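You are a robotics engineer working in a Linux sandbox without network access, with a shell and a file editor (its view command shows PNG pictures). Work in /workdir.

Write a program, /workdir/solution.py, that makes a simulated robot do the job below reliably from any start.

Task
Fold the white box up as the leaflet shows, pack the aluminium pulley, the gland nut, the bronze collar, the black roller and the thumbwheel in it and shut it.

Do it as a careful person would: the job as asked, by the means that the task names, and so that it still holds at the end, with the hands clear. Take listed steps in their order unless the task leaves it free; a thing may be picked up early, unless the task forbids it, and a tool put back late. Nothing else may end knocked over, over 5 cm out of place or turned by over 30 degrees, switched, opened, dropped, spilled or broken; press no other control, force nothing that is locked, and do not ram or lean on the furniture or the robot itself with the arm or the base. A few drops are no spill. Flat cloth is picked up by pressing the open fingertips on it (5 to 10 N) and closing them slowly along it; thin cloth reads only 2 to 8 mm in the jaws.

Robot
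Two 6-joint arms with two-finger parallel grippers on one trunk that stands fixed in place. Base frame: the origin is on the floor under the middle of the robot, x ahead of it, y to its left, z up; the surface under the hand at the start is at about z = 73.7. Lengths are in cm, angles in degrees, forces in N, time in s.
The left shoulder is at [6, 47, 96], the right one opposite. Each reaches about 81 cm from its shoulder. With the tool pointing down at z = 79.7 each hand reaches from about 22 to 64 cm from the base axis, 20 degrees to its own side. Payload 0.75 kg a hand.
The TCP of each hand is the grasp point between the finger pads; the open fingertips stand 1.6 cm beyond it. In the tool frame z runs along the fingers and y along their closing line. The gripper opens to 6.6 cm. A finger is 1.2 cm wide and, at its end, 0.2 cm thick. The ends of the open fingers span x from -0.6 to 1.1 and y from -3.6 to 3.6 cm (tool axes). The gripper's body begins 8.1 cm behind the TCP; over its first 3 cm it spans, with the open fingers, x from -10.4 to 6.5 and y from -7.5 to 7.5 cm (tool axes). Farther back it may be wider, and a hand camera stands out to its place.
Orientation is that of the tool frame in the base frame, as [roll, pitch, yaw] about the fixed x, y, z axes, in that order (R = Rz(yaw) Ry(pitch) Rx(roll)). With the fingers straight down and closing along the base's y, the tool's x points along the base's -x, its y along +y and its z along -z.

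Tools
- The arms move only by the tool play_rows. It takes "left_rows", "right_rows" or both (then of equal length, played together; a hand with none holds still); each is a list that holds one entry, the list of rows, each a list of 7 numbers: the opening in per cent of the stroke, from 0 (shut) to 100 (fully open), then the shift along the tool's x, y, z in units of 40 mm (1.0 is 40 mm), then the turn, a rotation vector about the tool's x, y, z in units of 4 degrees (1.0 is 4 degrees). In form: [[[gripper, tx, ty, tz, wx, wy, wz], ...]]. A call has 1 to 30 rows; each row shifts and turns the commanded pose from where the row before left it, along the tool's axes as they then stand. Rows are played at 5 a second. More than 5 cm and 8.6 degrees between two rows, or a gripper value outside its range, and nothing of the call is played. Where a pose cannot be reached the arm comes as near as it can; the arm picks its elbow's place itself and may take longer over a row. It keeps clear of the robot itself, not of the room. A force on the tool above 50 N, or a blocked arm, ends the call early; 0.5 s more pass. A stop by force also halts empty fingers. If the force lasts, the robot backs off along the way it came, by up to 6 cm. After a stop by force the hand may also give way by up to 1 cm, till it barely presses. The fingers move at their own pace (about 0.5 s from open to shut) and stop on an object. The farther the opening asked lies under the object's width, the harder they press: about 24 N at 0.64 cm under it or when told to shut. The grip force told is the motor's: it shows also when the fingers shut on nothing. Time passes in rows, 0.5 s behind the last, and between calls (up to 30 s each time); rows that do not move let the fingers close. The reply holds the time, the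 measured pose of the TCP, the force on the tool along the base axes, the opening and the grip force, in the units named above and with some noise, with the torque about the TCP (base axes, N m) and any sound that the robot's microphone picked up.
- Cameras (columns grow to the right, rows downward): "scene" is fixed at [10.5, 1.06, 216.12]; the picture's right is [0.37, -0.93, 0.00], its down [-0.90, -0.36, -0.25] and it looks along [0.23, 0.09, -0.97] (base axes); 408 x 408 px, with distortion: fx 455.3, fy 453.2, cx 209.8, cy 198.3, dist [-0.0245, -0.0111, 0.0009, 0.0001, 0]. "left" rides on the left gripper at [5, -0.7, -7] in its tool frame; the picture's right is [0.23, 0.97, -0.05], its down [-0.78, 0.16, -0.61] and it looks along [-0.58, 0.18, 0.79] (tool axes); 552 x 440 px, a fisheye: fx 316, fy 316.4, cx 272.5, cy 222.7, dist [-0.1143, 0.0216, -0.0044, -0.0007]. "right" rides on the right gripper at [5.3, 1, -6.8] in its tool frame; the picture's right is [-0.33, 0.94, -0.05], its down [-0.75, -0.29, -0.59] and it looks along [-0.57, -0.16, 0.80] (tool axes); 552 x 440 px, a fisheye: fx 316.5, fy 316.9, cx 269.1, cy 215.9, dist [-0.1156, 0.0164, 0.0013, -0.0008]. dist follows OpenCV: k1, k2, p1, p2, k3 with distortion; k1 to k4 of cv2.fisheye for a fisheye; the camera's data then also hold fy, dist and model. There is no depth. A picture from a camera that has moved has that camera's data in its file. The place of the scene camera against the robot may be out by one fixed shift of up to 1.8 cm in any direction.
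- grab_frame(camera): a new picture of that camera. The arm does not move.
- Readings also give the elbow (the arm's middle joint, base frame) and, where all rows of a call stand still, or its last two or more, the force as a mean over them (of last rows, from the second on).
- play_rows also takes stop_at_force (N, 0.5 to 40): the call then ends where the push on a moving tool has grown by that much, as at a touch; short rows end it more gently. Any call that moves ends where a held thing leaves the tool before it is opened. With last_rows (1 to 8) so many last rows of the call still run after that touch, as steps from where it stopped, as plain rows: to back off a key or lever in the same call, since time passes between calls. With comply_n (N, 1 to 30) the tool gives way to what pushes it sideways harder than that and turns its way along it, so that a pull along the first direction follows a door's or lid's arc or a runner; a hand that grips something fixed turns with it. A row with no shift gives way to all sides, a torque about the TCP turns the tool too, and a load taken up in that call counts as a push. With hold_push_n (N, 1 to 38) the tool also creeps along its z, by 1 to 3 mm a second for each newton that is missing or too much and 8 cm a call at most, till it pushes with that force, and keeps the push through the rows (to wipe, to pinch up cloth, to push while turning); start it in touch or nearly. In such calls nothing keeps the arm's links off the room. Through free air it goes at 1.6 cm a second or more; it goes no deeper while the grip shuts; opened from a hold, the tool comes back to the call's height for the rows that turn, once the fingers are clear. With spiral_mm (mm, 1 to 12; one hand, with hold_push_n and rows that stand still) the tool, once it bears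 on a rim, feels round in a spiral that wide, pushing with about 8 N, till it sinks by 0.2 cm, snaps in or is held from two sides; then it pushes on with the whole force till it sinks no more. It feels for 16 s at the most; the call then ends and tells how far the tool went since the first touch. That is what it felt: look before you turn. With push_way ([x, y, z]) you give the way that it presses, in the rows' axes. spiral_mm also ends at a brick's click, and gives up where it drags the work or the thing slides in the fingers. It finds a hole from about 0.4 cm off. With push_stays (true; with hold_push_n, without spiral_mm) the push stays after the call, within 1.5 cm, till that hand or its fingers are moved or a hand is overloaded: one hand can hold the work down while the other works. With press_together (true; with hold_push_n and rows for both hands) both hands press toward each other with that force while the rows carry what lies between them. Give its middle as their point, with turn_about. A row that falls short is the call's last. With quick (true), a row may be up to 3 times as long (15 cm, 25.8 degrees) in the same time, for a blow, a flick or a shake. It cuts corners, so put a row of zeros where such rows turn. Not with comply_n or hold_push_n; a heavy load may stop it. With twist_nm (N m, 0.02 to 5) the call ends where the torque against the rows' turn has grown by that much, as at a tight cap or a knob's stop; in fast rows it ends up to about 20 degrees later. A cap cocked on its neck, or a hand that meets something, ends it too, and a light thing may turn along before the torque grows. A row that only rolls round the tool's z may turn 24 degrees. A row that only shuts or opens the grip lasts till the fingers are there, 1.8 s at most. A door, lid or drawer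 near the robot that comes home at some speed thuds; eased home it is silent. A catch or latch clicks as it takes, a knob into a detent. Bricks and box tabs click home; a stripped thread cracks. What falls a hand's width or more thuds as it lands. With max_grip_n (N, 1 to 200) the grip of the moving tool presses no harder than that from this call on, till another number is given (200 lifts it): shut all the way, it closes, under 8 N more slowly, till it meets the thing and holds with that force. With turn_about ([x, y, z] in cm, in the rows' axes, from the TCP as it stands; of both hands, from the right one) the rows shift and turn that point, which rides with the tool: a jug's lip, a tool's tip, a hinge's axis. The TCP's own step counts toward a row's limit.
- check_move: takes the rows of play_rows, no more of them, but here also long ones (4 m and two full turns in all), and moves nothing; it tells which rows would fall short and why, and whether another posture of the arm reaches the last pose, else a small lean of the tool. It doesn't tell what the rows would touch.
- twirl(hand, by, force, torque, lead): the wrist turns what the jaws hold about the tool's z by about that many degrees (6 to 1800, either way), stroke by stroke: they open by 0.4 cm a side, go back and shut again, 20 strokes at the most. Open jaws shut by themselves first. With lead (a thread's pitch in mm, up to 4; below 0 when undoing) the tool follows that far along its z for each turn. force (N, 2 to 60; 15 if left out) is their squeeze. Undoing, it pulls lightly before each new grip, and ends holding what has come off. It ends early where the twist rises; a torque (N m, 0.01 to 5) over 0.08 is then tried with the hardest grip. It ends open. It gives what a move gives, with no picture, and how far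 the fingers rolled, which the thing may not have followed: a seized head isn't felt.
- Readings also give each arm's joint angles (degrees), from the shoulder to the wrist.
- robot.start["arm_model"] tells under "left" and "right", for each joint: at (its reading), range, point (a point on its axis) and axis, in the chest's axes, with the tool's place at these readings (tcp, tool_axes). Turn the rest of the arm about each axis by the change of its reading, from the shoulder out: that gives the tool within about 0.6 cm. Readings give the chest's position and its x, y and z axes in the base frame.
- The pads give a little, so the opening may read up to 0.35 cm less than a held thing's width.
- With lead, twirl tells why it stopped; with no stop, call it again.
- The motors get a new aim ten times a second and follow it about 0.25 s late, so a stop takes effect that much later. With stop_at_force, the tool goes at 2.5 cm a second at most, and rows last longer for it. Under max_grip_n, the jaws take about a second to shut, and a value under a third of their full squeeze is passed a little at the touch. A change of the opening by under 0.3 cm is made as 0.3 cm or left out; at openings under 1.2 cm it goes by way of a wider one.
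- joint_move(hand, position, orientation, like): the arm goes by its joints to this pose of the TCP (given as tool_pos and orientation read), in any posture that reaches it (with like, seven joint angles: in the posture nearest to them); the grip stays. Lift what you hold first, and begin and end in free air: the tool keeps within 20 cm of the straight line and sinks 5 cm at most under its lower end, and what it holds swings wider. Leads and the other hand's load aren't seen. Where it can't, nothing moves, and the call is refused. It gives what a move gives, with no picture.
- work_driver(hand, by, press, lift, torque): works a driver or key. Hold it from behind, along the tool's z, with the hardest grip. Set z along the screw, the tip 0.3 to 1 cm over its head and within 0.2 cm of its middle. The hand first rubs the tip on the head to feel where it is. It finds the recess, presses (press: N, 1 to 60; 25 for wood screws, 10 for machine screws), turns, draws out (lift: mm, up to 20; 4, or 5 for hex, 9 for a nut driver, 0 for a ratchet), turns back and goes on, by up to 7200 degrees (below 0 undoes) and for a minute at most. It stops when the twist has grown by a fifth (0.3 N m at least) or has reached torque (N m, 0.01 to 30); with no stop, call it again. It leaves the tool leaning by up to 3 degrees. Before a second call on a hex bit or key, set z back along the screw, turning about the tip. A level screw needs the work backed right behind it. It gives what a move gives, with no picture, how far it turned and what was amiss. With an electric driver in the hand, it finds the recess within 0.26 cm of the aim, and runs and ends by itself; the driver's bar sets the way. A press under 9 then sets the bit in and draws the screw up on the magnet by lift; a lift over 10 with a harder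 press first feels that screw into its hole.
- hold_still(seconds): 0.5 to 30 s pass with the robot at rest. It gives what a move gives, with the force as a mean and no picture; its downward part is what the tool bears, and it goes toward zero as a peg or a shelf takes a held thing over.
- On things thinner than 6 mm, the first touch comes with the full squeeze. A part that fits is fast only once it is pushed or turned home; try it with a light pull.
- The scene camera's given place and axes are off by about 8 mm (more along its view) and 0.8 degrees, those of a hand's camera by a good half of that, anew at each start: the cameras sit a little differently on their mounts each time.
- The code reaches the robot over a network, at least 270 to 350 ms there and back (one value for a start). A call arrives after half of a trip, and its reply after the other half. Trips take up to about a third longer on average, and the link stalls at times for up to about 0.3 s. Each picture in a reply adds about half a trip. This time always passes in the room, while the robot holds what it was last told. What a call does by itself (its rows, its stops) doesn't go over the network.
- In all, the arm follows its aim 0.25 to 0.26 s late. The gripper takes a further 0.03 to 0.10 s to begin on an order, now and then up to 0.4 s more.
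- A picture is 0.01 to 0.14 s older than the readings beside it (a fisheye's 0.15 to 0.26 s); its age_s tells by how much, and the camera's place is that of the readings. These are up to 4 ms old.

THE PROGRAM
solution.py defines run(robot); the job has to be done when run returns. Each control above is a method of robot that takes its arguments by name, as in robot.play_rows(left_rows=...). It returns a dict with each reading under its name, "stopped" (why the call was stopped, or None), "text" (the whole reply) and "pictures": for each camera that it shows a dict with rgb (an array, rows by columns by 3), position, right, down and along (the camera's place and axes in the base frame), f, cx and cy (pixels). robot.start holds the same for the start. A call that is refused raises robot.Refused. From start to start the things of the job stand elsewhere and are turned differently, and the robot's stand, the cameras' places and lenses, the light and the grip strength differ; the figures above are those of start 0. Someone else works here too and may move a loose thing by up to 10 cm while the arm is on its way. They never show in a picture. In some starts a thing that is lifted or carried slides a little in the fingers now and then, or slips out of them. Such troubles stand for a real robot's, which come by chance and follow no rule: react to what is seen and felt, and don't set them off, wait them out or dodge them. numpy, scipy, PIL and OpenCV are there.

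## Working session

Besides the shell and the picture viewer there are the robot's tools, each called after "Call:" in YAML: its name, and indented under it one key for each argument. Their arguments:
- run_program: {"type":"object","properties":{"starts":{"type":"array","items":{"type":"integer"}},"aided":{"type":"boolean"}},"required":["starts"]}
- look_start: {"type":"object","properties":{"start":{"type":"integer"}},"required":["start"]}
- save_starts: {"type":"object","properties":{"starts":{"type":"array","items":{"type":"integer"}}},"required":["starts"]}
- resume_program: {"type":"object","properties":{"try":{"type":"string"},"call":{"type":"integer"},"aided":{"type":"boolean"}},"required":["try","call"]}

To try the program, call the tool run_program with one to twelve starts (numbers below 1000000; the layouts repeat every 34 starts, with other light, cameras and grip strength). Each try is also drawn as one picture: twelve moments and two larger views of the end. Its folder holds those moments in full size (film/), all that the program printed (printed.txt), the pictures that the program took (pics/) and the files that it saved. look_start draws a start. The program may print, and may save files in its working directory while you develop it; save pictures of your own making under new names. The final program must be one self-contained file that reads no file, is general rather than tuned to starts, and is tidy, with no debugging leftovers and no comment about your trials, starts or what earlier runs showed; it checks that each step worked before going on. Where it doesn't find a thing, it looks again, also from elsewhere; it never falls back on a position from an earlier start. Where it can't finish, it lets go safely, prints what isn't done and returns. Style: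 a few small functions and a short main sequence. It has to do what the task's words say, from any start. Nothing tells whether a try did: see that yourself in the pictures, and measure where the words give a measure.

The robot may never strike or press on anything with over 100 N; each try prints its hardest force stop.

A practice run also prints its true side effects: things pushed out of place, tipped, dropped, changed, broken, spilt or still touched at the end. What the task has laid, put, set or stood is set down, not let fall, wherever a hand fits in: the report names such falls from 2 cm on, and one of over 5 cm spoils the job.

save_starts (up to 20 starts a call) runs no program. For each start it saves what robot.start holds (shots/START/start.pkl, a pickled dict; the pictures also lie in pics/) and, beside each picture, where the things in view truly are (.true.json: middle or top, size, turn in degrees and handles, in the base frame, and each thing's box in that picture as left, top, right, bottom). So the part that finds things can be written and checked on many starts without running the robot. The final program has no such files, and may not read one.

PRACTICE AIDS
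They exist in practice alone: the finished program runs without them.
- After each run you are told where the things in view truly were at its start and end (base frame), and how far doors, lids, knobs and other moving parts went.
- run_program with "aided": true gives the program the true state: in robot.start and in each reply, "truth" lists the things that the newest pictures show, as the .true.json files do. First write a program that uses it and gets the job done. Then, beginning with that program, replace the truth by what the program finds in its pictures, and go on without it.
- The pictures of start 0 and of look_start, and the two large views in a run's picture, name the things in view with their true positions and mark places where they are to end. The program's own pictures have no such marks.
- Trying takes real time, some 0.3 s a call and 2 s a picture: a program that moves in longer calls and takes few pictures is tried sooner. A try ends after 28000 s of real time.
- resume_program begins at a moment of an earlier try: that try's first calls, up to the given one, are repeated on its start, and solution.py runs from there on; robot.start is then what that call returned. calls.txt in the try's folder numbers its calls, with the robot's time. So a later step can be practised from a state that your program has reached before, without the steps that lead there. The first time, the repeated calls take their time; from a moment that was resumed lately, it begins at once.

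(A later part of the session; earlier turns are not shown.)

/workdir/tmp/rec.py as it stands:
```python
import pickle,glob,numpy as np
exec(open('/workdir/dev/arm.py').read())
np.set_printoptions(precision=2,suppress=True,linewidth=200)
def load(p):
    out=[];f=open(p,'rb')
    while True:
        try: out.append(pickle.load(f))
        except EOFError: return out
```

```bash
cd /workdir && cat dev/box.py dev/steps.py
```

```text
def mirrored(half):
    return half + [(-x, y) for x, y in half[::-1]]


# The blank in cm from the middle of its floor, x away from the robot and y toward the lid.
# Each panel: its parent, a point on its crease, the way from the crease outward, its outline.
PANELS = {
    'floor': (None, None, None, mirrored([(10.15, -8.15), (10.15, 8.15)])),
    'front wall': ('floor', (0, -8.15), -Y, mirrored([(10.3, -13.25), (10.3, -8.15)])),
    'wall top': ('front wall', (0, -13.25), -Y, mirrored([(10.0, -13.93), (10.0, -13.25)])),
    'inner wall': ('wall top', (0, -13.93), -Y, mirrored(
        [(4.0, -18.85), (4.1, -19.1), (7.3, -19.1), (7.4, -18.85), (9.7, -18.85), (9.95, -13.93)])),
    'back wall': ('floor', (0, 8.15), Y, mirrored([(10.15, 8.15), (10.15, 13.26)])),
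    'lid': ('back wall', (0, 13.26), Y, mirrored([(9.8, 13.26), (9.8, 28.58)])),
    'flap': ('lid', (0, 28.58), Y, mirrored([(9.2, 28.58), (8.2, 32.8)])),
}
for name, s in (('near', -1), ('far', 1)):
    PANELS[name + ' side'] = ('floor', (10.15 * s, 0), s * X, [
        (s * x, y) for x, y in [(10.15, -7.83), (15.27, -7.83), (15.27, 7.83), (10.15, 7.83)]])
    PANELS[name + ' front ear'] = (name + ' side', (12.7 * s, -7.83), -Y, [
        (s * x, y) for x, y in [(10.4, -13.7), (14.1, -13.7), (15.1, -11.9), (15.1, -7.83), (10.4, -7.83)]])
    PANELS[name + ' back ear'] = (name + ' side', (12.7 * s, 7.83), Y, [
        (s * x, y) for x, y in [(10.4, 7.83), (15.1, 7.83), (15.1, 11.8), (14.1, 13.55), (10.4, 13.55)]])
    PANELS[name + ' wing'] = ('lid', (9.7 * s, 22.3), s * X, [
        (s * x, y) for x, y in [(9.7, 13.7), (11.5, 14.6), (13, 16.2), (14.1, 18.3), (14.1, 26.3), (9.7, 27.8)]])
HALF_CARD = 0.15


class Box:
    """Where the blank lies and how far each of its creases is folded, in degrees."""

    def __init__(self, middle, yaw):
        self.middle, self.yaw = np.array(middle, float), yaw
        self.way = 1.0 if np.cos(yaw) > 0 else -1.0
        self.lid_hand, self.front_hand = list(SIDE)[::int(self.way)]
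        self.fold = {name: 0.0 for name in PANELS}

    def axes(self):
        return turn(Z, self.yaw) * [self.way, 1, 1]

    def at(self, point):
        return self.middle + np.asarray(point) @ self.axes().T

    def folded(self, name, flat, **fold):
        """Points of a panel, given as they lie in the flat blank, in the floor's axes."""
        parent, crease, out, _ = PANELS[name]
        if parent is None:
            return np.asarray(flat, float)
        crease, angle = np.array([*crease, 0]), np.radians(fold.get(name, self.fold[name]))
        return self.folded(parent, crease + (flat - crease) @ turn((out[1], -out[0], 0), angle).T, **fold)

    def corners(self, name):
        return self.at(self.folded(name, np.array([(x, y, 0.0) for x, y in PANELS[name][3]])))

    def place(self):
        return np.array([*self.middle[:2], self.yaw])

    def put(self, place):
        self.middle, self.yaw = np.array([place[0], place[1], self.middle[2]]), place[2]
        return self


OTHER = {'left': 'right', 'right': 'left'}
CREASE_MOMENT = 1.5
# Balls (middle in tool axes from the fingertips, radius) that cover the open gripper and its cameras.
HAND = np.array([(x, s * y, z, r) for x, y, z, r in [(0, 3.4, -0.5, 0.5), (-0.3, 4.2, -4, 1.3), (-0.5, 5.2, -8, 2.2),
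                                                     (0, 5.4, -11.2, 2.2)] for s in (1, -1)]
                + [(4.8, 0, -9.2, 2.4), (-8, 0, -11.8, 3), (-4, 0, -13.5, 3), (0, 0, -15, 4), (0, 0, -21.5, 4.5)])


def sind(a):
    return np.sin(np.radians(a))


def cosd(a):
    return np.cos(np.radians(a))


def at_rest(angle):
    """Where a crease comes to rest after it was folded this far."""
    return max(0.0, 0.59 * (angle - 11.5))


def toward_box(box, hand):
    return -Y if hand == box.lid_hand else Y


def waypoint(box, point, z, x, grip=100, finger=0 * X, push=0 * X):
    """Puts the lowest corner of the fingertips, or of the pad on the side `finger`, at a point of the box."""
    A = box.axes()
    R = frame(A @ z, A @ x)
    corner = -0.49 * np.clip(R[2, 0] * 5, -1, 1) * R[:, 0] + np.sign(R[:, 1] @ A @ finger) * 0.033 * grip * R[:, 1]
    return dict(tip=box.at(point) - corner, R=R, grip=grip, push=A @ push)


def balls(path):
    return np.concatenate([to['tip'] + HAND[:, :3] @ to['R'].T for to in path]), np.tile(HAND[:, 3], len(path))


def gap_to_stand(points):
    return ((points - [17.8, 0, 84]) @ np.array([X, unit([0.15, 0, 1])]).T).max(axis=1)


def slack(job, box, paths):
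    """The room, in cm, that the box and the hands' paths have left from each of their limits."""
    left = [job.leaflet.gap(box.corners(name)).min() for name in PANELS]
    left += list(job.table.inside(box.at([[-2, -4, 0], [-2, 8, 0]])))
    for hand, path in paths.items():
        p, r = balls(path)
        left += [*job.hands.arm[hand].slack(path), (job.leaflet.gap(p) - r).min(), (gap_to_stand(p) - r).min()]
    if len(paths) == 2:
        (p, r), (q, s) = map(balls, paths.values())
        left.append((np.linalg.norm(p[:, None] - q, axis=2) - r[:, None] - s).min())
    return np.array(left)


def best_place(job, box, plan):
    """The nearest place for the box at which the paths of plan(box) have room, and how much they have."""
    def room(place):
        trial = copy.copy(box).put(place)
        return slack(job, trial, plan(trial))
    here, scale = box.place(), np.array([1, 1, 0.05])
    if room(here).min() > 1.0:
        return here, room(here).min()
    step = least_squares(lambda d: np.r_[np.minimum(room(here + d * scale) - 2.2, 0), 0.04 * d], np.zeros(3), ftol=0.01, x_scale=5).x
    best = here + step * scale
    return (best, room(best).min()) if room(best).min() > room(here).min() + 0.4 else (here, room(here).min())


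def make_room(job, plan):
    for _ in range(3):
        place, room = best_place(job, job.box, plan)
        log('   place', vec(place * [1, 1, 57.3], 1), f'room {room:.1f}')
        if np.all(place == job.box.place()):
            return
        slide_box(job, place)
        job.look()


def hold_path(box, hand, spot, force=30, tilt=38):
    """Down from above until the fingertips press on a spot of the blank."""
    distance = np.linalg.norm((box.at([*spot, 0]) - SHOULDER[hand])[:2])
    way, tilt = toward_box(box, hand), min(tilt, np.interp(distance, [35, 62], [0, 38]))
    return [waypoint(box, [*spot, z], way * sind(tilt) - Z * cosd(tilt), -way, grip=50, push=-f * Z)
            for z, f in ((10, 0), (0.7, 0), (HALF_CARD, force))]


def run_path(hands, hand, path, **how):
    hands.go(hand, path[0])
    hands.play({hand: path}, **how)


def let_go(hands, *which, up=10):
    hands.play({h: [dict(push=0 * Z, tip=hands.arm[h].pose()[0]), dict(tip=hands.arm[h].pose()[0] + up * Z)] for h in which})


def begin_step(job, hand, path, spot, tilt=38):
    """Make room for path(box), hold the blank down with the other hand, and go to the path's start."""
    def hold(box):
        return hold_path(box, OTHER[hand], spot, tilt=tilt)
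    make_room(job, lambda box: {hand: path(box), OTHER[hand]: hold(box)[1:]})
    run_path(job.hands, OTHER[hand], hold(job.box))
    job.see()
    job.hands.go(hand, path(job.box)[0])


def end_step(job, hand):
    job.hands.park(hand)
    let_go(job.hands, OTHER[hand])
    job.look()


def against_holder(job, hand, path):
    """One hand follows a path while the other pushes back; the box goes where the holding hand goes."""
    holder = job.hands.arm[OTHER[hand]]
    before = holder.pose()[0]
    job.hands.play({hand: path, holder.hand: [dict(push=holder.push * Z - to['push'] * [0.8, 0.8, 0]) for to in path]})
    job.box.middle[:2] += (holder.pose()[0] - before)[:2]


def slide_box(job, place):
    hands, box = job.hands, job.box
    spots = {box.lid_hand: (0, 22), box.front_hand: (0, -3)}
    def pressing(place):
        return {hand: hold_path(copy.copy(box).put(place), hand, spot, 8)[-1] for hand, spot in spots.items()}
    for hand, spot in spots.items():
        run_path(hands, hand, hold_path(box, hand, spot, 8))
    way = [pressing(p) for p in np.linspace(box.place(), place, 8)]
    hands.play({hand: [to[hand] for to in way] for hand in spots}, step=1)
    hands.play({hand: [dict(tip=way[-1][hand]['tip'] - hands.error(hand) * [1, 1, 0])] for hand in spots}, step=0.3)
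    let_go(hands, *spots)
    box.put(place)


class Arc:
    """The way of one fingertip round a crease of the floor."""

    def __init__(self, box, hand, name, along, reach, lean, tilt=0, depth=1.1):
        self.box, self.hand, self.name = box, hand, name
        self.reach, self.lean, self.tilt, self.depth = reach, lean, tilt, depth
        _, crease, self.out, outline = PANELS[name]
        self.side = toward_box(box, hand) if self.out[0] else X
        self.hinge = np.array([*crease, 0]) + along * np.abs(self.side)
        self.moment = CREASE_MOMENT * np.ptp(np.array(outline) @ self.side[:2])

    def radial(self, angle):
        return self.out * cosd(angle) + Z * sind(angle)

    def at(self, angle, beyond=0.0, up=0.0, push=0 * Z):
        z = -cosd(self.tilt) * self.radial(90 - self.lean) + sind(self.tilt) * self.side
        point = self.hinge + (self.reach + beyond) * self.radial(angle) + up * Z
        return waypoint(self.box, point, z, -self.side, finger=self.out, push=push)

    def behind(self, angle, force=0.0):
        """The fingertip on the panel's outer face, pushing it round."""
        return self.at(angle, np.interp(angle, [0, 50], [-0.3 - 0.2 * self.depth, -self.depth]), push=force * self.radial(angle + 90))

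    def outline(self, angle):
        return [self.at(0, 1, 10), self.at(0, 1.3)] + [self.behind(a) for a in np.linspace(0, angle, 4)[1:]]


def lift_edge(job, arc, force, top):
    """Press a pad against a flat panel's edge and carry the edge up until the crease has taken a set."""
    out, lift = arc.out, 0.8 * arc.moment / arc.reach
    against_holder(job, arc.hand, [
        arc.at(0, 0.9, 3), arc.at(0, 0.9, 0.3), arc.at(0, 0.8, -0.12, -4 * Z),
        arc.at(0, 0.3, -0.12, -4 * Z - 2 * out), arc.at(0, 0, -0.12, -4 * Z - force * out)])
    against_holder(job, arc.hand, [
        arc.at(a, 0, -0.1, lift * min(a / 10, 1) * arc.radial(a + 90) - force * arc.radial(a))
        for a in np.linspace(0, top, 10)] + [arc.at(top, 0.2), arc.at(top, 1.3), arc.at(top / 2, 1.3)])
    arc.box.fold[arc.name] = at_rest(top)


def push_round(job, hand, pose, angles, force):
    """Follow pose(angle, force) through the angles, adding force wherever the fingertip lags."""
    arm, most = job.hands.arm[hand], 2 * force + 12
    for i, (a, b) in enumerate(zip(angles + angles[-1:] * 4, angles[1:] + angles[-1:] * 4)):
        against_holder(job, hand, [pose(t, force) for t in np.linspace(a, b, int((b - a) / 8) + 2)[1:]])
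        way = pose(b, 1)['push']
        lag = (pose(b, 0)['tip'] - arm.pose()[0]) @ way
        DEV.get('quiet') or log('   round', round(b), f'{force:.1f} lag {lag:.2f}')
        if i >= len(angles) - 2 and lag < 0.3:
            break
        force = np.clip(force + 0.9 * lag / arm.give(way), 0, most)
    return force


def fold_over(job, arc, angle):
    """Get under a raised edge and fold the panel over by an angle."""
    box, low = arc.box, 15 / arc.reach
    job.hands.play({arc.hand: [arc.at(low, 1.3), arc.behind(low)]})
    angles = [*np.linspace(low, 0.85 * angle, 5), angle]
    force = push_round(job, arc.hand, arc.behind, angles, arc.moment / (arc.reach - arc.depth))
    rest = box.fold[arc.name] = at_rest(angle)
    back = rest - 60 / arc.reach
    against_holder(job, arc.hand, [arc.behind(a, force * max(0, a - rest) / (angle - rest))
                                   for a in np.linspace(angle, back, 9)] + [arc.at(back, 1.5), arc.at(back, 1.5, 4)])


def pinch_path(box, name, spot, along, camera, angles, grip, back=0.0):
    """Fingers that point along `along` and hold a panel at a spot, at each of the fold angles."""
    path = []
    for angle in angles:
        flat = np.array([*spot, 0]) - back * along + np.array([0 * X, along, camera])
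        p, z, x = box.at(box.folded(name, flat, **{name: angle}))
        path.append(dict(tip=p, R=frame(z - p, x - p), grip=grip, push=0 * Z))
    return path


def raise_side(job, name):
    s, hand = PANELS[name][2][0], job.box.front_hand
    log('==', name)
    shape = dict(along=-3, reach=5.12, lean=12, tilt=32 if s > 0 else 16)
    begin_step(job, hand, lambda box: Arc(box, hand, name, **shape).outline(162), (-5 * s, -2.5))
    arc = Arc(job.box, hand, name, **shape)
    for force in (18, 22, 25):
        lift_edge(job, arc, force, 42)
        job.feel()
        if job.box.fold[name] > 5:
            break
    fold_over(job, arc, 162)
    end_step(job, hand)


def ear_path(box, name):
    """Take an ear by its faces from above, roll it round its crease and let it go at rest."""
    side, (x, _), out, _ = PANELS[name]
    s, now, rest = np.sign(x), box.fold[name], at_rest(158)
    upright = copy.deepcopy(box)
    upright.fold[side] = 88.5

    def path(angles, grip, back=0.0):
        return pinch_path(upright, name, (13.5 * s, 11.6 * out[1]), -s * X, s * out, angles, grip, back)
    roll = path([0, 0, 0, *np.linspace(0, 163, 12), 163, 163, 163, *np.linspace(163, rest, 6)], 0)
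    take = [dict(to, R=roll[0]['R']) for to in path([0.6 * now], 100, 7) + path([0.6 * now], 100) + path([0.3 * now], 60)]
    return take + roll + path([rest] * 3, 45) + path([rest], 45, 7)


def fold_ear(job, name):
    log('==', name)
    y = PANELS[name][2][1]
    hand = job.box.lid_hand if y > 0 else job.box.front_hand
    begin_step(job, hand, lambda box: ear_path(box, name), (0, -16 * y))
    job.hands.play({hand: ear_path(job.box, name)})
    job.box.fold[name] = at_rest(158)
    end_step(job, hand)


def roll_pose(box, angle, force, grip=100):
    """The inner finger on the inner wall, which stands at an angle to the table."""
    front = np.interp(angle, [20, 122, 140, 170, 230, 270], [0, 88, 90, 88, 88, 90])
    way = angle + np.interp(angle, [60, 120, 150, 180, 230], [-10, -10, 10, 10, 0])
    fold = {'front wall': front, 'wall top': min(0.85 * (angle - front), 90)}
    fold['inner wall'] = angle - sum(fold.values())
    spot = np.interp(angle, [120, 170, 230, 270], [-16.7, -17.5, -17.5, -18.4])
    point, lean = box.folded('inner wall', np.array([0, spot, -0.2]), **fold), np.interp(angle, [110, 200], [35, 0])
    return waypoint(box, point, Y * sind(lean) - Z * cosd(lean), -X, grip, finger=Y, push=force * (Y * sind(way) + Z * cosd(way)))


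def close_front(job):
    hands, box, hand = job.hands, job.box, job.box.front_hand
    log('== front')
    def arcs(box):
        return Arc(box, hand, 'wall top', 0, 5.6, 20), Arc(box, hand, 'front wall', 0, 10.4, 35, depth=2.8)
    begin_step(job, hand, lambda box: arcs(box)[0].outline(50) + arcs(box)[1].outline(90)
               + [roll_pose(box, a, 0) for a in (45, 120, 180, 270)], (0, 4))
    top, wall = arcs(box)
    for force in (22, 24, 26):
        lift_edge(job, top, force, 50)
        job.feel()
        if box.fold['wall top'] > 5:
            break
    fold_over(job, wall, 90)
    roll_inner_wall(job)
    end_step(job, hand)


def roll_inner_wall(job):
    hands, box = job.hands, job.box
    hand, first = box.front_hand, roll_pose(box, 45, 0)
    away = box.axes() @ -Y
    hands.play({hand: [dict(first, tip=first['tip'] + 3.5 * away + 8 * Z), dict(first, tip=first['tip'] + 3.5 * away), first]})
    push_round(job, hand, lambda a, f: roll_pose(box, a, f), [45, 120], 4)
    force = push_round(job, hand, lambda a, f: roll_pose(box, a, f), [120, 150, 180, 205, 230], 6)
    DEV['quiet'] = 0
    against_holder(job, hand, [roll_pose(box, a, force * f, g) for a, f, g in
                               zip(np.linspace(230, 255, 6), np.linspace(1, 0.5, 6), np.linspace(75, 45, 6))])
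    hands.play({hand: [roll_pose(box, 270, 0, 15) | dict(grip=g) for g in (45, 30, 15, 0)]}, wait=4)
    for f in (8, 16, 24):
        if hands.arm[hand].width > 1.2:
            against_holder(job, hand, [roll_pose(box, 270, f, 15) | dict(grip=0)])
    against_holder(job, hand, [roll_pose(box, 270, 0, 15) | dict(grip=0)])
    hands.move(hand, grip=60, wait=3)
    let_go(hands, hand)
    box.fold.update({'front wall': 90, 'wall top': 90, 'inner wall': 90})
```

```bash
cd /workdir && cat dev/lid.py dev/pack.py dev/x0.py dev/x1.py dev/devlog.py dev/dry.py
```

```text
def on_panel(box, name, point, z, x, grip, **fold):
    """A waypoint given in the flat blank's axes that rides on a panel."""
    p, z, x = box.at(box.folded(name, np.array(point) + np.array([0 * X, z, x]), **fold))
    return dict(tip=p, R=frame(z - p, x - p), grip=grip, push=0 * Z)


def tray_hold(box, force=30):
    return [to | dict(grip=100) for to in hold_path(box, box.front_hand, (0, -2.5), force, tilt=20)]


def carry(job, path):
    """Slide the held tray to where the lid hand has room for path(box), and go to the path's start."""
    hands, box = job.hands, job.box
    place, room = best_place(job, box, lambda b: {b.lid_hand: path(b), b.front_hand: tray_hold(b)[-1:]})
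    log('   place', vec(place * [1, 1, 57.3], 1), f'room {room:.1f}')
    if np.any(place != box.place()):
        hands.play({box.front_hand: [tray_hold(box.put(p), 8)[-1] for p in np.linspace(box.place(), place, 6)]
                    + tray_hold(box)[-1:]}, step=1)
        job.see()
    hands.go(box.lid_hand, path(box)[0])


def flap_pose(box, wall, lid, flap, grip=0, back=0.0, inside=0.0):
    return on_panel(box, 'flap', [0, 30.4 + back, inside], -Y, -X, grip, **{'back wall': wall, 'lid': lid, 'flap': flap})


def slowly(job, hand, p, n=3):
    for i in range(0, len(p), n):
        job.hands.play({hand: p[i:i + n]}, step=1.5)


def lid_arc(box):
    arc = Arc(box, box.lid_hand, 'lid', 0, 19.54, 25, depth=2.4)
    arc.moment = 8
    return arc


def lid_path(box):
    """Get under the raised edge, lift the lid, take it by the flap and pull the back wall up with it."""
    arc = lid_arc(box)
    path = [arc.at(2, 1.3)] + [arc.behind(a) for a in np.linspace(2, 65, 9)]
    path += [flap_pose(box, 0, 65, 0, g, inside=0.031 * g) for g in (100, 80, 60, 40, 20, 0, 0, 0)]
    up = [flap_pose(box, b, np.interp(b, [0, 70], [65, 16]), 0) for b in np.linspace(0, 86, 9)]
    path += [dict(to, push=-7 * to['R'][:, 2]) for to in up]
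    return path + [flap_pose(box, b, 18, 0) for b in (70, 54)] + [flap_pose(box, 54, 18, 0, 70, back) for back in (0, 0, 0, 6)]


def raise_lid(job):
    box, hand = job.box, job.box.lid_hand
    log('== lid')
    carry(job, lambda b: [lid_arc(b).at(0, 1, 10)] + lid_path(b))
    lift_edge(job, lid_arc(box), 9, 35)
    slowly(job, hand, lid_path(box), 4)
    job.hands.park(hand)
    job.see()


def wing_path(box, name):
    """Take a wing by its faces, roll it round its crease, hold it there and let it go at rest."""
    out = PANELS[name][2]

    def at(angle, grip, up=0.0):
        return on_panel(box, name, 13 * out + (25.3 + up) * Y, -Y * cosd(27) - out * sind(27), -out, grip, **{name: angle})
    roll = [at(a, 0) for a in (0, 0, 0, *np.linspace(0, 157, 12), *[157] * 22, *np.linspace(157, 88, 6))]
    return [at(0, 100, 6), at(0, 100)] + roll + [at(88, 60)] * 3 + [at(88, 60, 6)]


def lid_step(job, path):
    hand = job.box.lid_hand
    carry(job, path)
    slowly(job, hand, path(job.box))
    job.hands.park(hand)
    job.see()


def flap_path(box):
    """Take the flap by its faces and roll it round its crease, dipping the lid to give the wrist room."""
    wall, lid, rest = box.fold['back wall'], box.fold['lid'], 73

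    def at(angle, grip, back=0.0):
        return flap_pose(box, np.interp(angle, [rest, 130], [wall, 10]), np.interp(angle, [rest, 130], [lid, 8]), angle, grip, back)
    roll = [at(a, 0) for a in (0, 0, 0, *np.linspace(0, 130, 12), *[130] * 22, *np.linspace(130, rest, 7))]
    return [at(0, 100, 7), at(0, 100)] + roll + [at(rest, 45)] * 3 + [at(rest, 45, 7)]


SEATS = {'gland nut': (-4.4, 4.1), 'bronze collar': (4.4, 4.1), 'black roller': (4.4, -3.7), 'thumbwheel': (-4.4, -3.7),
         'aluminium pulley': (0, 0.2)}


def table_path(job, hand, at, steps):
    def path(azimuth):
        way = X * cosd(azimuth) + Y * sind(azimuth)
        R = frame(way * sind(18) - Z * cosd(18), -way)
        return [dict(tip=np.array([*at[:2], job.box.middle[2] + z]) + 0.25 * way, R=R, grip=g) for z, g in steps]
    return max(map(path, range(-90, 91, 15)), key=lambda p: slack(job, job.box, {hand: p})[17:].min())


def pick(job, name):
    at = DEV[name]['centre']
    hand = 'left' if at[1] > job.box.middle[1] else 'right'
    run_path(job.hands, hand, table_path(job, hand, at, [(8, 100), (0.35, 100)] + [(0.35, 0)] * 4 + [(22, 0)]))
    return hand


def set_aside(job, name, to):
    hand = pick(job, name)
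    run_path(job.hands, hand, table_path(job, hand, to, [(8, 0), (0.4, 0), (0.4, 0)] + [(0.4, 100)] * 4 + [(8, 100)]))
    job.hands.park(hand)


def pack(job, name):
    hands, box = job.hands, job.box
    hand = pick(job, name)
    log(name, hands.arm[hand].width)
    way = box.axes() @ toward_box(box, hand)
    R = frame(way * sind(18) - Z * cosd(18), -way)
    seat = box.at([*SEATS[name], 0]) + 0.25 * way
    run_path(hands, hand, [dict(tip=seat + z * Z - b * way, R=R) for z, b in ((22, 6), (9, 0), (2, 0), (0.65, 0))], wait=2)
    hands.move(hand, grip=(hands.arm[hand].width + 1.0) / 0.066, wait=4)
    hands.play({hand: [dict(tip=seat + z * Z - b * way, R=R) for z, b in ((9, 0), (22, 6))]})
    hands.park(hand)


def wrench_pose(box, lid, force=0.0):
    """The lower finger on the back wall, the upper one on the lid, which is folded by an angle."""
    low = np.array([0, 8.3, 4.0])
    way, out = -Y * sind(lid) + Z * cosd(lid), Y * cosd(lid) + Z * sind(lid)
    start = np.array([0, 8.15, 5.11]) + 0.15 * out - low
    across = unit(start + way * (np.sqrt(6.6 ** 2 - (start @ out) ** 2) - start @ way))
    return waypoint(box, low + 3.3 * across, np.cross(X, across), -X, push=-force * out)


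def front_pose(box, y, z, force=0.0):
    """The leading corners of both fingertips at a place before the box."""
    return waypoint(box, [0, y - 0.49, z - 0.85], Y * sind(60) - Z * cosd(60), -Y, push=force * Y)


def tuck_pose(box, lid, flap, force=0.0):
    _, y, z = box.folded('flap', np.array([0, 30.8, -0.15]), **{'back wall': 90, 'lid': lid, 'flap': flap})
    return front_pose(box, y, z, force)


def sweep_path(box):
    path = [waypoint(box, [0, y, z], -Y * cosd(a) - Z * sind(a), -X, g) for y, z, a, g in
            ((33, 18, 25, 0), (33, 7.5, 12, 0), (20, 8, 12, 0), (14, 8.5, 16, 0), (11, 8, 20, 40), (9.5, 7, 22, 100))]
    return path + [wrench_pose(box, 35, 3)]


def shut_lid(job):
    hands, box = job.hands, job.box
    back, front = box.lid_hand, box.front_hand
    def plan(box):
        return {back: sweep_path(box) + [wrench_pose(box, 90)], front: [front_pose(box, -8.3, 4.3), tuck_pose(box, 64, 112)]}
    log(slack(job, box, plan(box))[17:])
    run_path(hands, front, [front_pose(box, -12, 12), front_pose(box, -11, 4.3), front_pose(box, -8.3, 4.3)])
    run_path(hands, back, sweep_path(box), step=1.5)
    force = push_round(job, back, lambda a, f: wrench_pose(box, a, f), [35, 50, 64], 4)
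    job.peek()
    hands.play({front: [front_pose(box, -12, 4.3), front_pose(box, -12, 9), tuck_pose(box, 64, 50)]})
    for lid, flap, f in ((64, 75, 0), (64, 95, 3), (64, 112, 6), (71, 106, 5), (78, 99, 4), (78, 99, 4)):
        hands.play({back: [wrench_pose(box, lid, force)], front: [tuck_pose(box, lid, flap, f)]}, step=0.5)
        job.peek()
    hands.play({back: [wrench_pose(box, 83, force + 2)]})
    job.peek()
    hands.play({front: [front_pose(box, -11, 7)]})
    for f in (force, 10, 15, 20):
        hands.play({back: [wrench_pose(box, 90, f)]})
        job.peek()
    let_go(hands, *SIDE)
    job.look()

CALS={10:({'left':[-0.25, -0.22, 0.14, -1.1, -0.39, -0.03, -0.62, -0.57, -0.16],'right':[0.33, -0.2, 0.23, -0.55, -0.6, -2.32, 0.03, -0.13, -0.11]},[43.3,2.2,73.22]),
 0:({'left':[-0.21,-0.28,0.19,0.93,-0.6,0.91,-0.22,-0.05,-0.1],'right':[0.2,-0.17,0.25,-2.02,-0.99,0.01,-0.75,0.31,-0.27]},[41.6,4.1,73.8]),
 2:({'left':[-0.63,-0.28,0.5,2.66,-2.73,4.0,-0.61,0.29,0.16],'right':[-0.99,-0.37,0.29,2.04,0.4,-1.78,0,-0.01,-0.1]},[43.5,-9.0,73.6])}
NAME={'near side':'Ls','far side':'Rs','near front ear':'Lfe','far front ear':'Rfe','near back ear':'Lbe','far back ear':'Rbe','front wall':'F','wall top':'T','inner wall':'I','back wall':'B','lid':'Lid','near wing':'Lw','far wing':'Rw','flap':'Fl'}
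def begin(robot):
    H=Hands(robot)
    for h in SIDE: H.park(h)
    truth(robot.grab_frame(camera='scene'))
    cal,c=CALS[10]
    for h,a in H.arm.items(): a.offset=np.radians(cal[h][:6]); a.shift=np.array(cal[h][6:]); a.goal=a.pose()
    box=Box(c,0.0); DEV['box']=box; see(H,box,False)
    return H,box
def see(H,box,grab=True):
    if grab: log('  seen',*[w for w in truth(H.robot.grab_frame(camera='scene')).split() if not w.endswith(('=0','=-0'))])
    if DEV.get('dry'):
        return
    box.middle[:2]=TRUTH['box'][:2]; box.yaw=np.radians(TRUTH['box'][3])
    for k,v in NAME.items(): box.fold[k]=TRUTH.get(v,0)

def run(robot):
    if DEV.get('dry'): return main(robot)
    try: main(robot)
    except Exception:
        import traceback; log(traceback.format_exc()[-700:])
class Plane:
    def __init__(s,p,n): s.p,s.n=np.array(p,float),unit(n)
    def gap(s,P): return (P-s.p)@s.n
    inside=gap
class Job:
    def __init__(s,robot,dry=None,**folds):
        s.hands,s.box=begin(robot); s.leaflet=Plane([66,0,73],[-0.9,0.2,0.42]); s.table=Plane([27,0,73],[1,0,0])
        if DEV.get('dry') and dry: s.box.put(dry)
        for k in NAME:
            for part,v in folds.items():
                if part.replace('_',' ') in k and (DEV.get('dry') or NAME[k] not in TRUTH): s.box.fold[k]=TRUTH[NAME[k]]=v
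    def see(s): see(s.hands,s.box)
    def feel(s): see(s.hands,s.box,False)
    def look(s):
        for h in SIDE: s.hands.park(h)
        s.see()
    def peek(s): log('  peek',*[w for w in truth(s.hands.robot.grab_frame(camera='scene')).replace(', ',',').split() if w.split('=')[0] in('B','Lid','Fl','Lw','Rw','box','Ls','Rs','Lbe','Rbe')])

import pickle
np.set_printoptions(precision=2, suppress=True, linewidth=220)
SHORT = {'left side': 'Ls', 'right side': 'Rs', 'left front ear': 'Lfe', 'right front ear': 'Rfe', 'left back ear': 'Lbe', 'right back ear': 'Rbe', 'front wall': 'F', 'wall top': 'T', 'inner wall': 'I', 'back wall': 'B', 'lid': 'Lid', 'left lid wing': 'Lw', 'right lid wing': 'Rw', 'lid flap': 'Fl'}
TRUTH = {}
NCALL = [0]
def log(*a):
    with open('log.txt', 'a') as f: print(*a, file=f)
DEV = {}
PIV = {'Ls': (-10.15, 0), 'Rs': (10.15, 0), 'F': (0, -8.15), 'B': (0, 8.15)}
def truth(reply):
    P, yaws, b = [], [], None
    for t in reply.get('truth') or []:
        n = t['name']
        if n == 'white box': b = t; P.append((0, 0, *t['centre'][:2])); yaws.append(t['yaw'])
        elif n[10:] in SHORT:
            k = SHORT[n[10:]]; TRUTH[k] = t['now']
            if k in PIV: P.append((*PIV[k], *t['pivot'][:2]))
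            if k == 'Lid' and abs(TRUTH.get('B', 0)) < 2: P.append((0, 13.26, *t['pivot'][:2]))
            if k == 'Fl' and abs(TRUTH.get('B', 0)) + abs(TRUTH.get('Lid', 0)) < 2: P.append((0, 28.58, *t['pivot'][:2]))
        elif 'white' not in n: DEV[n] = t
    if b:
        P = np.array(P); u = (P[:, 0] + 1j * P[:, 1]) * np.exp(1j * np.radians(b['yaw'])); v = P[:, 2] + 1j * P[:, 3]
        d = np.angle(np.sum(np.conj(u - u.mean()) * (v - v.mean())) + 33); c = v.mean() - u.mean() * np.exp(1j * d)
        TRUTH['box'] = (round(float(c.real), 1), round(float(c.imag), 1), b['centre'][2], round(float(b['yaw'] + np.degrees(d)), 1), b['tilt'])
    return ' '.join(f'{k}={v}' if k == 'box' else f'{k}={round(v)}' for k, v in TRUTH.items() )
LAST = ['']
ORIGIN = np.zeros(3)
def vec(v, d=2): return '[' + ' '.join(f'{x:.{d}f}' for x in v) + ']'
def dev_reply(H, r):
    DEV['H'] = H
    extra = [l[:130] for l in r['text'].split('\n') if not l.startswith(('left_', 'right_', 'chest', 'time_s', 'left joints', 'right joints'))]
    extra += [f'{k}={r[k]}' for k in r if k not in ('text','truth','stopped','pictures','time_s','arm_model') and not k.startswith(('left', 'right', 'chest'))]
    t = truth(r); parts = []
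    for h, a in H.arm.items():
        p = a.pose()[0]
        if np.linalg.norm(p - getattr(a, 'shown', 0)) > 0.15:
            parts.append(f"{h[0]}{vec((p-DEV['box'].middle)@DEV['box'].axes() if 'box' in DEV else p,1)} e{vec(p-a.goal[0])} F{vec(a.force,0)} w{a.width:.1f}"); a.shown = p; a.shown_goal = a.goal
    if not DEV.get('quiet') or extra or r['stopped']: log(f"{r['time_s']:.0f}", *parts, ' '.join(w for w in t.replace(', ', ',').split() if w not in LAST[0].replace(', ', ',').split()), r['stopped'] or '', *extra); LAST[0] = t
    with open('rec.pkl', 'ab') as f:
        pickle.dump(dict(t=r['time_s'], truth=dict(TRUTH), **{h: dict(q=a.q, cmd=a.command, aim=a.aim, lean=a.lean.copy(), push=a.push, pose=a.pose(), goal=a.goal, F=a.force, M=r[h + '_wrist_torque'], w=a.width, gf=r[h + '_grip_force']) for h, a in H.arm.items()}), f)
import runpy,pickle,numpy as np,os,sys
from scipy.spatial.transform import Rotation as Rot
G=runpy.run_path('/workdir/solution.py'); globals().update({k:G[k] for k in('chain','solve_joints','TIP','rotmat')})
class Dry:
    class Refused(Exception): pass
    def __init__(s):
        s.start=pickle.load(open('/workdir/shots/10/start.pkl','rb')); s.q={h:np.radians(np.delete(s.start[h+'_joint angles'],2)) for h in('left','right')}; s.t=0; s.rows=0
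    def rep(s):
        r=dict(s.start); r['time_s']=s.t
        for h,q in s.q.items():
            if 'H' in G['DEV'] and s.rows: q=G['DEV']['H'].arm[h].aim
            p,R=chain(h,q)[2:]; r[h+'_tool_pos']=p-R@TIP; r[h+'_orientation']=Rot.from_matrix(R).as_euler('xyz',degrees=True); r[h+'_joint angles']=np.degrees(np.insert(q,2,0))
        return r
    def joint_move(s,hand,position,orientation,like):
        R=Rot.from_euler('xyz',orientation,degrees=True).as_matrix(); s.q[hand]=solve_joints(hand,position+R@TIP,R); return s.rep()
    def play_rows(s,**k):
        for h in s.q:
            for row in k.get(h+'_rows',[[]])[0]:
                p,R=chain(h,s.q[h])[2:]; R1=R@rotmat(np.radians(row[4:])*4); q=solve_joints(h,p-R@TIP+R@row[1:4]*4+R1@TIP,R1)
                if np.abs(q-s.q[h]).max()>0.5: print('jump',s.t,h,np.degrees(s.q[h]).round(),np.degrees(q).round())
                s.q[h]=q
        s.t+=1; s.rows=1; r=s.rep(); s.rows=0; return r
    def grab_frame(s,camera): return s.start
    def check_move(s,**k): return s.rep()
    def hold_still(s,seconds): return s.rep()
import json; G['DEV'].update({t['name']:t for t in json.load(open('/workdir/shots/10/pics/000_scene.true.json'))['things']})
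G['TRUTH'].update({k:10 for k in G['SHORT'].values()},box=(43.3,2.2,73.2,0,0)); G['DEV']['dry']=1; os.chdir('/workdir/tmp'); d=Dry(); G['run'](d); print('ok',d.t)
```

```bash
cd /workdir && cat dev/cam.py dev/flat.py tmp/t5.py tmp/t6.py; cat dev/e1.py; for i in 9 12 19 20 21 22; do echo "--- e$i"; cat dev/e$i.py; done; cat rec.py last.sh show.sh
```

```text
class Cam:
    """Pinhole or fisheye camera; R holds its right, down and along axes as columns."""
    def __init__(s,pic):
        s.rgb=pic['rgb']; s.p=np.array(pic['position'],float)
        u,_,vt=np.linalg.svd(np.column_stack([pic['right'],pic['down'],pic['along']])); s.R=u@vt
        s.f=np.array([pic['f'],pic.get('fy',pic['f'])]); s.c=np.array([pic['cx'],pic['cy']]); s.k=np.array(pic.get('dist',np.zeros(5)),float); s.fish=pic.get('model')=='fisheye'
    def pix(s,X):
        if s.fish:
            r=np.hypot(X[...,0],X[...,1])+1e-12; t=np.minimum(np.arctan2(r,X[...,2]),1.5); t2=t*t; k=s.k
            return X[...,:2]*(t*(1+t2*(k[0]+t2*(k[1]+t2*(k[2]+t2*k[3]))))/r)[...,None]*s.f+s.c
        z=np.maximum(X[...,2],1e-3); x=X[...,0]/z; y=X[...,1]/z; r2=np.minimum(x*x+y*y,1.5); k=s.k; g=1+r2*(k[0]+r2*(k[1]+r2*k[4]))
        return np.stack([x*g+2*k[2]*x*y+k[3]*(r2+2*x*x),y*g+k[2]*(r2+2*y*y)+2*k[3]*x*y],-1)*s.f+s.c
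    def project(s,P): return s.pix((np.asarray(P,float)-s.p)@s.R)
    def dirs(s,uv):
        uv=np.asarray(uv,float).reshape(-1,1,2); K=np.array([[s.f[0],0,s.c[0]],[0,s.f[1],s.c[1]],[0,0,1]])
        xy=(cv2.fisheye.undistortPoints(uv,K,s.k[:4]) if s.fish else cv2.undistortPoints(uv,K,s.k))[:,0]
        d=np.c_[xy,np.ones(len(xy))]; return d/np.linalg.norm(d,axis=1)[:,None]
    def hit(s,uv,z):
        d=s.dirs(uv)@s.R.T; return s.p+d*((z-s.p[2])/d[:,2])[:,None]
    def sample(s,P,img=None):
        uv=s.project(P).astype(np.float32); return cv2.remap(s.rgb if img is None else img,uv[...,0],uv[...,1],cv2.INTER_LINEAR)
from scipy.optimize import least_squares
HALF=[(0,-18.85),(4.0,-18.85),(4.1,-19.1),(7.3,-19.1),(7.4,-18.85),(9.7,-18.85),(9.95,-13.93),None,(10.35,-13.7),(14.1,-13.7),(15.1,-11.9),(15.1,-7.83),None,(15.27,-7.83),(15.27,7.83),None,(15.1,7.83),(15.1,11.8),(14.1,13.55),(10.35,13.55),None,(9.9,13.8),(11.5,14.6),(13,16.2),(14.1,18.3),(14.1,26.3),(9.7,27.8),None,(9.2,28.58),(8.2,32.8),(0,32.8)]
SLOT=[(3.85,-7.75),(3.85,-7.3),(7.55,-7.3),(7.55,-7.75),(3.85,-7.75)]
def outline(step=0.4):
    P=[];N=[];I=[];k=0
    for poly in (HALF,SLOT):
        for a,b in zip(poly,poly[1:]):
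            if a is None or b is None: continue
            a=np.array(a);b=np.array(b);L=np.linalg.norm(b-a);d=(b-a)/L;k+=1
            if L<0.4: continue
            n=max(1,int(L/step))
            for t in (np.arange(n)+.5)/n:
                for sx in(1,-1):
                    p=a+(b-a)*t; P.append([p[0]*sx,p[1],0.15]); N.append([d[1]*sx,-d[0],0]); I.append((k,t,*a,*b))
    return np.array(P),np.array(N),np.array(I)
def edge_matches(cam,P,N,reach):
    uv=cam.project(P); T=np.cross(N,[0,0,1]); t=cam.project(P+T*0.05)-uv; t/=np.linalg.norm(t,axis=1)[:,None]; n=np.c_[t[:,1],-t[:,0]]
    n*=np.sign(np.sum(n*(cam.project(P+N*0.05)-uv),1))[:,None]
    s=np.arange(-reach-4,reach+4.1,0.5); S=(uv[:,None]+n[:,None]*s[None,:,None]).astype(np.float32)
    img=cv2.GaussianBlur(cam.rgb.astype(np.float32),(0,0),0.7)
    C=cv2.remap(img,S[...,0],S[...,1],cv2.INTER_LINEAR,borderValue=(np.nan,)*3)
    B=C[...,2]; g=B[:,7:-9]-B[:,9:-7]
    ins=C[:,4:-12]; out=C[:,11:-5]
    chroma=lambda c:np.log((c[...,2]+3)/(c[...,0]*.5+c[...,1]*.5+3))
    ok=(chroma(ins)-chroma(out)>0.08)&(ins[...,2]>50)&(chroma(ins)>-0.3)
    g=np.nan_to_num(g); sc=g*ok/(np.nan_to_num(ins[...,2])+30); j=sc.argmax(1); i=np.arange(len(j)); jj=np.clip(j,1,g.shape[1]-2)
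    a,b,c=g[i,jj-1],g[i,jj],g[i,jj+1]; good=(sc[i,j]>0.03)&(b>=a)&(b>=c)&(j==jj)&(((P-cam.p)@cam.R)[:,2]>1)
    off=s[8:-8][jj]+0.25*(a-c)/np.minimum(a-2*b+c,-1e-6)
    return good,uv+n*off[:,None],n
def fit_cam(cam,P,N,reaches=(30,20,12,6,3,3)):
    p0,R0=cam.p.copy(),cam.R.copy(); x=np.zeros(6)
    for reach in reaches:
        good,m,n=edge_matches(cam,P,N,reach); m=m[good];n=n[good];Q=P[good]
        def res(x):
            cam.p=p0+x[:3]; cam.R=Rot.from_rotvec(x[3:]).as_matrix()@R0
            r=np.sum((cam.project(Q)-m)*n,1); c=reach/6
            return np.r_[np.sign(r)*np.sqrt(np.log1p((r/c)**2)),x[:3]/1.5,x[3:]/0.08]
        o=least_squares(res,x,x_scale=[1,1,1,.05,.05,.05]); x=o.x; res(x)
    r=np.sum((cam.project(Q)-m)*n,1)
    return x,(np.abs(r)<1).sum(),len(r),np.median(np.abs(r)),np.sqrt(np.diag(np.linalg.inv(o.jac.T@o.jac)))
from t2 import *
import os
from scipy.sparse import lil_matrix
# model: x+ corner, x- corner, y0, z0, thick, A(dx,dy), C(dx,dy)
M0=np.array([0.72,-0.25,0,1.6,0.12,0.3,0.42,-0.35,0.08])
def fpts(M,w):
    P=[];T=[]
    a=np.array([M[0],M[2],M[3]]);b=np.array([M[1],M[2],M[3]]);dA=np.array([M[5],M[6],-1]);dC=np.array([M[7],M[8],-1])
    for t in np.linspace(0.15,2.6,16): P.append(a+[0,M[4],0]+dA*t);T.append(-dA)
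    for t in np.linspace(0.15,0.85,8): P.append(a+(b-a)*t);T.append(b-a)
    for t in np.linspace(0.2,4.5,22): P.append(b+dC*t);T.append(dC)
    P=np.array(P)+[0,w/2,0];T=np.array(T)
    return np.r_[P,P*[1,-1,1]],np.r_[T,-T*[1,-1,1]]
def place(c,x): c.p=c.p0+x[:3]; c.R=Rot.from_rotvec(np.radians(x[3:])).as_matrix()@c.R0
def match(c,M,reach):
    P,T=fpts(M,c.w); uv=c.project(P); t=c.project(P+T*.02)-uv; t/=np.linalg.norm(t,axis=1)[:,None]; n=np.c_[-t[:,1],t[:,0]]
    s=np.arange(-reach-4,reach+4.1,.5); S=(uv[:,None]+n[:,None]*s[None,:,None]).astype(np.float32)
    B=cv2.remap(c.g,S[...,0],S[...,1],cv2.INTER_LINEAR); g=B[:,9:-7]-B[:,7:-9]; sc=g/(B[:,2:-14]+15)*(B[:,2:-14]<85)
    j=sc.argmax(1);i=np.arange(len(j));jj=np.clip(j,1,g.shape[1]-2);a,b,cc=g[i,jj-1],g[i,jj],g[i,jj+1]
    off=s[8:-8][jj]+np.clip(.25*(a-cc)/np.minimum(a-2*b+cc,-1e-6),-.5,.5)
    return (sc[i,j]>0.15)&(j==jj),uv+n*off[:,None],n
G=[]
def mk(r,h,pic):
    p,R=pose(r,h);c=Cam(pic);c.p0=R.T@(c.p-p);c.R0=R.T@c.R;c.w=r[h+'_width'];c.g=cv2.GaussianBlur(c.rgb.astype(np.float32).max(2),(0,0),.7);return c
for s in (0,2,10):
    for h in SIGN:
        g=[]
        for w in (6.59,3.3): g+=[mk(o[2],h,o[4]) for o in out if o[0]==s and o[1]==h and abs(o[2][h+'_width']-w)<0.5][:3]
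        G.append(g)
for s in sorted(map(int,os.listdir('shots'))):
    st=pickle.load(open(f'shots/{s}/start.pkl','rb'))
    for h in SIGN:
        if s not in(0,2,10): G.append([mk(st,h,st['pictures'][h])])
print('given mounts',np.mean([g[0].p0 for g in G[::2]],0),np.std([g[0].p0 for g in G[::2]],0),np.mean([g[0].p0 for g in G[1::2]],0),np.std([g[0].R0[:,2] for g in G[1::2]],0),np.std([g[0].f for g in G],0))
M=M0.copy();X=np.zeros((len(G),6))
for it,reach in enumerate((25,20,12,8,4,2)):
    D=[]
    for g,x in zip(G,X):
        for c in g: place(c,x)
        D.append([match(c,M,reach) for c in g])
    def res(k,v):
        r=[]
        for c,(good,m,n) in zip(G[k],D[k]):
            place(c,v[9:]); r.append(np.sum((c.project(fpts(v[:9],c.w)[0])-m)*n,1)[good])
        return np.concatenate(r)
    for _ in range(4):
        n=9+6*len(G);H=np.zeros((n,n));gr=np.zeros(n);allr=[]
        for k in range(len(G)):
            v=np.r_[M,X[k]];r=res(k,v);J=np.array([(res(k,v+e*1e-4)-r)/1e-4 for e in np.eye(15)]).T;cs=reach/5;w=1/(cs**2+r**2);ix=np.r_[0:9,9+6*k:15+6*k]
            H[np.ix_(ix,ix)]+=J.T@(J*w[:,None]);gr[ix]+=J.T@(w*r);allr.append(r)
        pw=np.r_[[1/.3**2]*9,np.tile([1/.25**2]*3+[1/.3**2]*3,len(G))]; d=-np.linalg.solve(H+np.diag(pw),gr+pw*np.r_[M-M0,X.ravel()]); M+=d[:9];X+=d[9:].reshape(-1,6)
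    print(M.round(3).tolist(),np.median(np.abs(np.concatenate(allr))))
print(X[:6],X.std(0),np.abs(X).max(0))
pickle.dump((M,X[:6]),open('tmp/mount.pkl','wb'))
from t2 import *
M,XM=pickle.load(open('tmp/mount.pkl','rb'));k=0
for s in (0,2,10):
  box=pickle.load(open(f'runs/005_start{s}/log.pkl','rb'))[0]; c=np.array(box['centre'])
  for h in SIGN:
    D=[];xm=XM[k];k+=1
    for o in out:
        if o[0]==s and o[1]==h and o[7]>0.75*o[8] and o[7]>80 and o[9][:3].max()<0.15:
            p,R=pose(o[2],h); cam=Cam(o[4]); cp=R.T@(cam.p-p)+xm[:3]; cR=Rot.from_rotvec(np.radians(xm[3:])).as_matrix()@R.T@cam.R
            Rt=o[6]@cR.T; D.append((joints(o[2],h),o[5]-Rt@cp,Rt,p))
    def res(x,raw=False):
        r=[]
        for q,tp,tR,pm in D:
            p,R=fk(h,q+np.radians(x[:6])); r.append(np.r_[(tp-p-x[6:]-pm+fk(h,q)[0])/.1,np.degrees(Rot.from_matrix(tR@R.T).as_rotvec())/.3])
        return np.array(r)*([.1]*3+[.3]*3) if raw else np.r_[np.ravel(r),x[:3]/.5,x[3:6]/2,x[6:]/.3]
    x=least_squares(res,np.zeros(9)).x; print(s,h,x.round(2).tolist(),res(x,1).std(0))
def run(robot):
    b=Bot(robot)
    print([k for k in robot.start])
    r=b.go('left'); print(r['text']); print([k for k in r]); print(r.get('truth'))
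    for i in range(3): b.go('left')
    print(robot.check_move(left_rows=[[[100,0,0,0,0,0,0],[100,-8,0,0,0,0,0]]]))
    b.go('left',[30,45,105],DOWN); b.go('right',[30,-45,105],DOWN)
    r=robot.grab_frame(camera='scene'); print(r['text']); print([k for k in r]); print(r.get('truth'))
    # leaflet
    b.go('right',[48,-15,100],frame([0.6,0.3,-0.7],[0,0,1]) if False else frame([0.35,0.2,-0.9],[-1,-0.2,0]))
    robot.hold_still(seconds=0.5)
    r=robot.grab_frame(camera='right'); print(r['text']); print(r.get('truth'))
    b.go('right',[58,-10,92],frame([0.45,0.25,-0.85],[-1,-0.2,0]))
    robot.hold_still(seconds=0.5)
    r=robot.grab_frame(camera='right')
    r=robot.grab_frame(camera='scene')
--- e9
def run(robot):
    H,box=begin(robot); L,F=box.lid_hand,box.front_hand
    for name,s,lean,cx in (('far side',1,12,37),('near side',-1,12,43)):
        drag(H,box,L,(0,7),(cx,box.middle[1]),0)
        hold(H,box,L,(-5*s,-3),28)
        H.swing({F:edge_pose(box,F,name,-4,6,0,lean,30,up=8)}); robot.grab_frame(camera=F)
        for f in (15,19,23):
            lift_edge(H,box,F,name,-4,5.12,f,lean,30); truth(robot.grab_frame(camera=F)); see(H,box,False)
            if box.fold[name]>8: break
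        else: release(H,F); H.home(F,[30,-46,102]); release(H,L); continue
        fold_over(H,box,F,name,-4,4.1,lean,30,(45,90,130,150,160))
        H.home(F,[30,-46,102]); release(H,L)
    H.home(L,[30,46,102]); see(H,box)
--- e12
def roll_pose(box, angle, force, grip=100):
    front = np.interp(angle, [0, 88, 130, 160, 230, 270], [0, 88, 88, 80, 84, 90])
    way = angle + np.interp(angle, [90, 150, 180, 230], [0, 28, 15, 0])
    fold = {'front wall': front, 'wall top': (angle - front) / 2, 'inner wall': (angle - front) / 2}
    point = box.folded('inner wall', np.array([0, -17.5, -0.2]), **fold)
    lean = np.interp(angle, [90, 190], [35, 0])
    return waypoint(box, point, Y * sind(lean) - Z * cosd(lean), -X, grip, finger=Y, push=force * (Y * sind(way) + Z * cosd(way)))
def main(robot):
    H,box=begin(robot); L,F=box.lid_hand,box.front_hand
    if DEV.get('dry'): box.middle[:2]=36.5,0.5
    log('== roll'); run_path(H,L,hold_path(box,L,(0,4),30)); see(H,box)
    roll_inner_wall(H,box); robot.grab_frame(camera=L); let_go(H,L); look(H,box,L,F)
--- e19
def main(robot):
    job=Job(robot,(44.1,-4.1,0.075),side=88,_ear=80,front_wall=90,wall_top=90,inner_wall=90); box=job.box
    set_aside(job,'aluminium pulley',(52,47)); set_aside(job,'bronze collar',(43,52))
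    run_path(job.hands,'right',tray_hold(box)); job.see()
    raise_lid(job)
    if DEV.get('dry'): box.fold.update({'back wall':56,'lid':20})
    for name in ('far wing','near wing'):
        log('==',name)
        lid_step(job,lambda b:wing_path(b,name))
    let_go(job.hands,'right'); job.look()
--- e20
def main(robot):
    job=Job(robot,(46.8,-15.9,0.23),side=88,_ear=80,front_wall=90,wall_top=90,inner_wall=90,back_wall=15,lid=21,wing=90); box=job.box
    DEV['quiet']=1
    run_path(job.hands,'right',tray_hold(box))
    lid_step(job,flap_path)
    job.hands.play({'right':[tray_hold(box.put(p),8)[-1] for p in np.linspace(box.place(),[42,0,0],5)]},step=1); let_go(job.hands,'right'); job.look()
    for n in SEATS: pack(job,n)
    job.look()
    DEV['quiet']=0
    log('== shut')
    shut_lid(job)
    robot.hold_still(seconds=10); job.see()
--- e21
def main(robot):
    job=Job(robot,(42.9,-0.6,0.0),side=88,_ear=80,front_wall=90,wall_top=90,inner_wall=90,back_wall=18,lid=21,wing=90,flap=74); box=job.box
    shut_lid(job)
    robot.hold_still(seconds=10); job.see()
--- e22
def main(robot):
    job=Job(robot,(46.8,-4.5,0.3),side=88,_ear=80,front_wall=90,wall_top=90,inner_wall=90,back_wall=22,lid=22,wing=73); box=job.box; H=job.hands
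    run_path(H,'right',tray_hold(box)); job.see()
    def held(box,name,angle,grip,up=0.0):
        out=PANELS[name][2]; z=-Y*cosd(27)-out*sind(27)
        return on_panel(box,name,13*out+(25.3+up)*Y,z,-out,grip,**{name:angle})
    for name in ('far wing','near wing'):
        log('==',name)
        carry(job,lambda b:[held(b,name,70,60,5),held(b,name,110,0),held(b,name,155,0)])
        h=lambda *a:held(box,name,*a)
        H.play({'left':[h(74,60,5),h(74,60)]+[h(74,0)]*4})
        for t in (100,130,140,146,150,154,158): H.play({'left':[h(t,0)]},step=0.5)
        H.take(robot.hold_still(seconds=5))
        H.play({'left':[h(t,0) for t in np.linspace(150,88,6)]+[h(88,70)]*6+[h(88,70,6)]}); H.park('left'); job.see()
    let_go(job.hands,'right'); job.look()
import pickle,numpy as np,sys,subprocess
d=sys.argv[1]
d=subprocess.getoutput(f'/workdir/last.sh {d}') if d.isdigit() else '/workdir/runs/'+d
t0,t1=float(sys.argv[2]),float(sys.argv[3]); keys=sys.argv[4:]
f=open(d+'/rec.pkl','rb'); R=[]
while True:
    try: R.append(pickle.load(f))
    except EOFError: break
v=lambda a,n=1:'['+' '.join(f'{x:.{n}f}' for x in a)+']'
for r in R:
    if t0<r['t']<t1:
        b=r['truth'].get('box',(0,0,0,0)); c,s=np.cos(np.radians(b[3])),np.sin(np.radians(b[3])); A=np.array([[c,-s,0],[s,c,0],[0,0,1]])
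        print(f"{r['t']:.0f}",*[h[0]+v((r[h]['pose'][0]-b[:3])@A)+'e'+v((r[h]['pose'][0]-r[h]['goal'][0])@A)+'p'+v(r[h]['push']@A,0)+f"w{r[h]['w']:.1f}" for h in('left','right') if abs(r[h]['pose'][0][1])<44],v(b[:4]),*[f"{k}={r['truth'].get(k,0):.0f}" for k in keys])
#!/bin/bash
# newest run folder of a start
ls -d /workdir/runs/*_start$1 | tail -1
#!/bin/bash
# show.sh START FROM_PATTERN
sed -n "/${2:-.}/,\$p" $(/workdir/last.sh $1)/log.txt | grep -v ' 2[67]\.[0-9]\] e' | cut -c1-190
```

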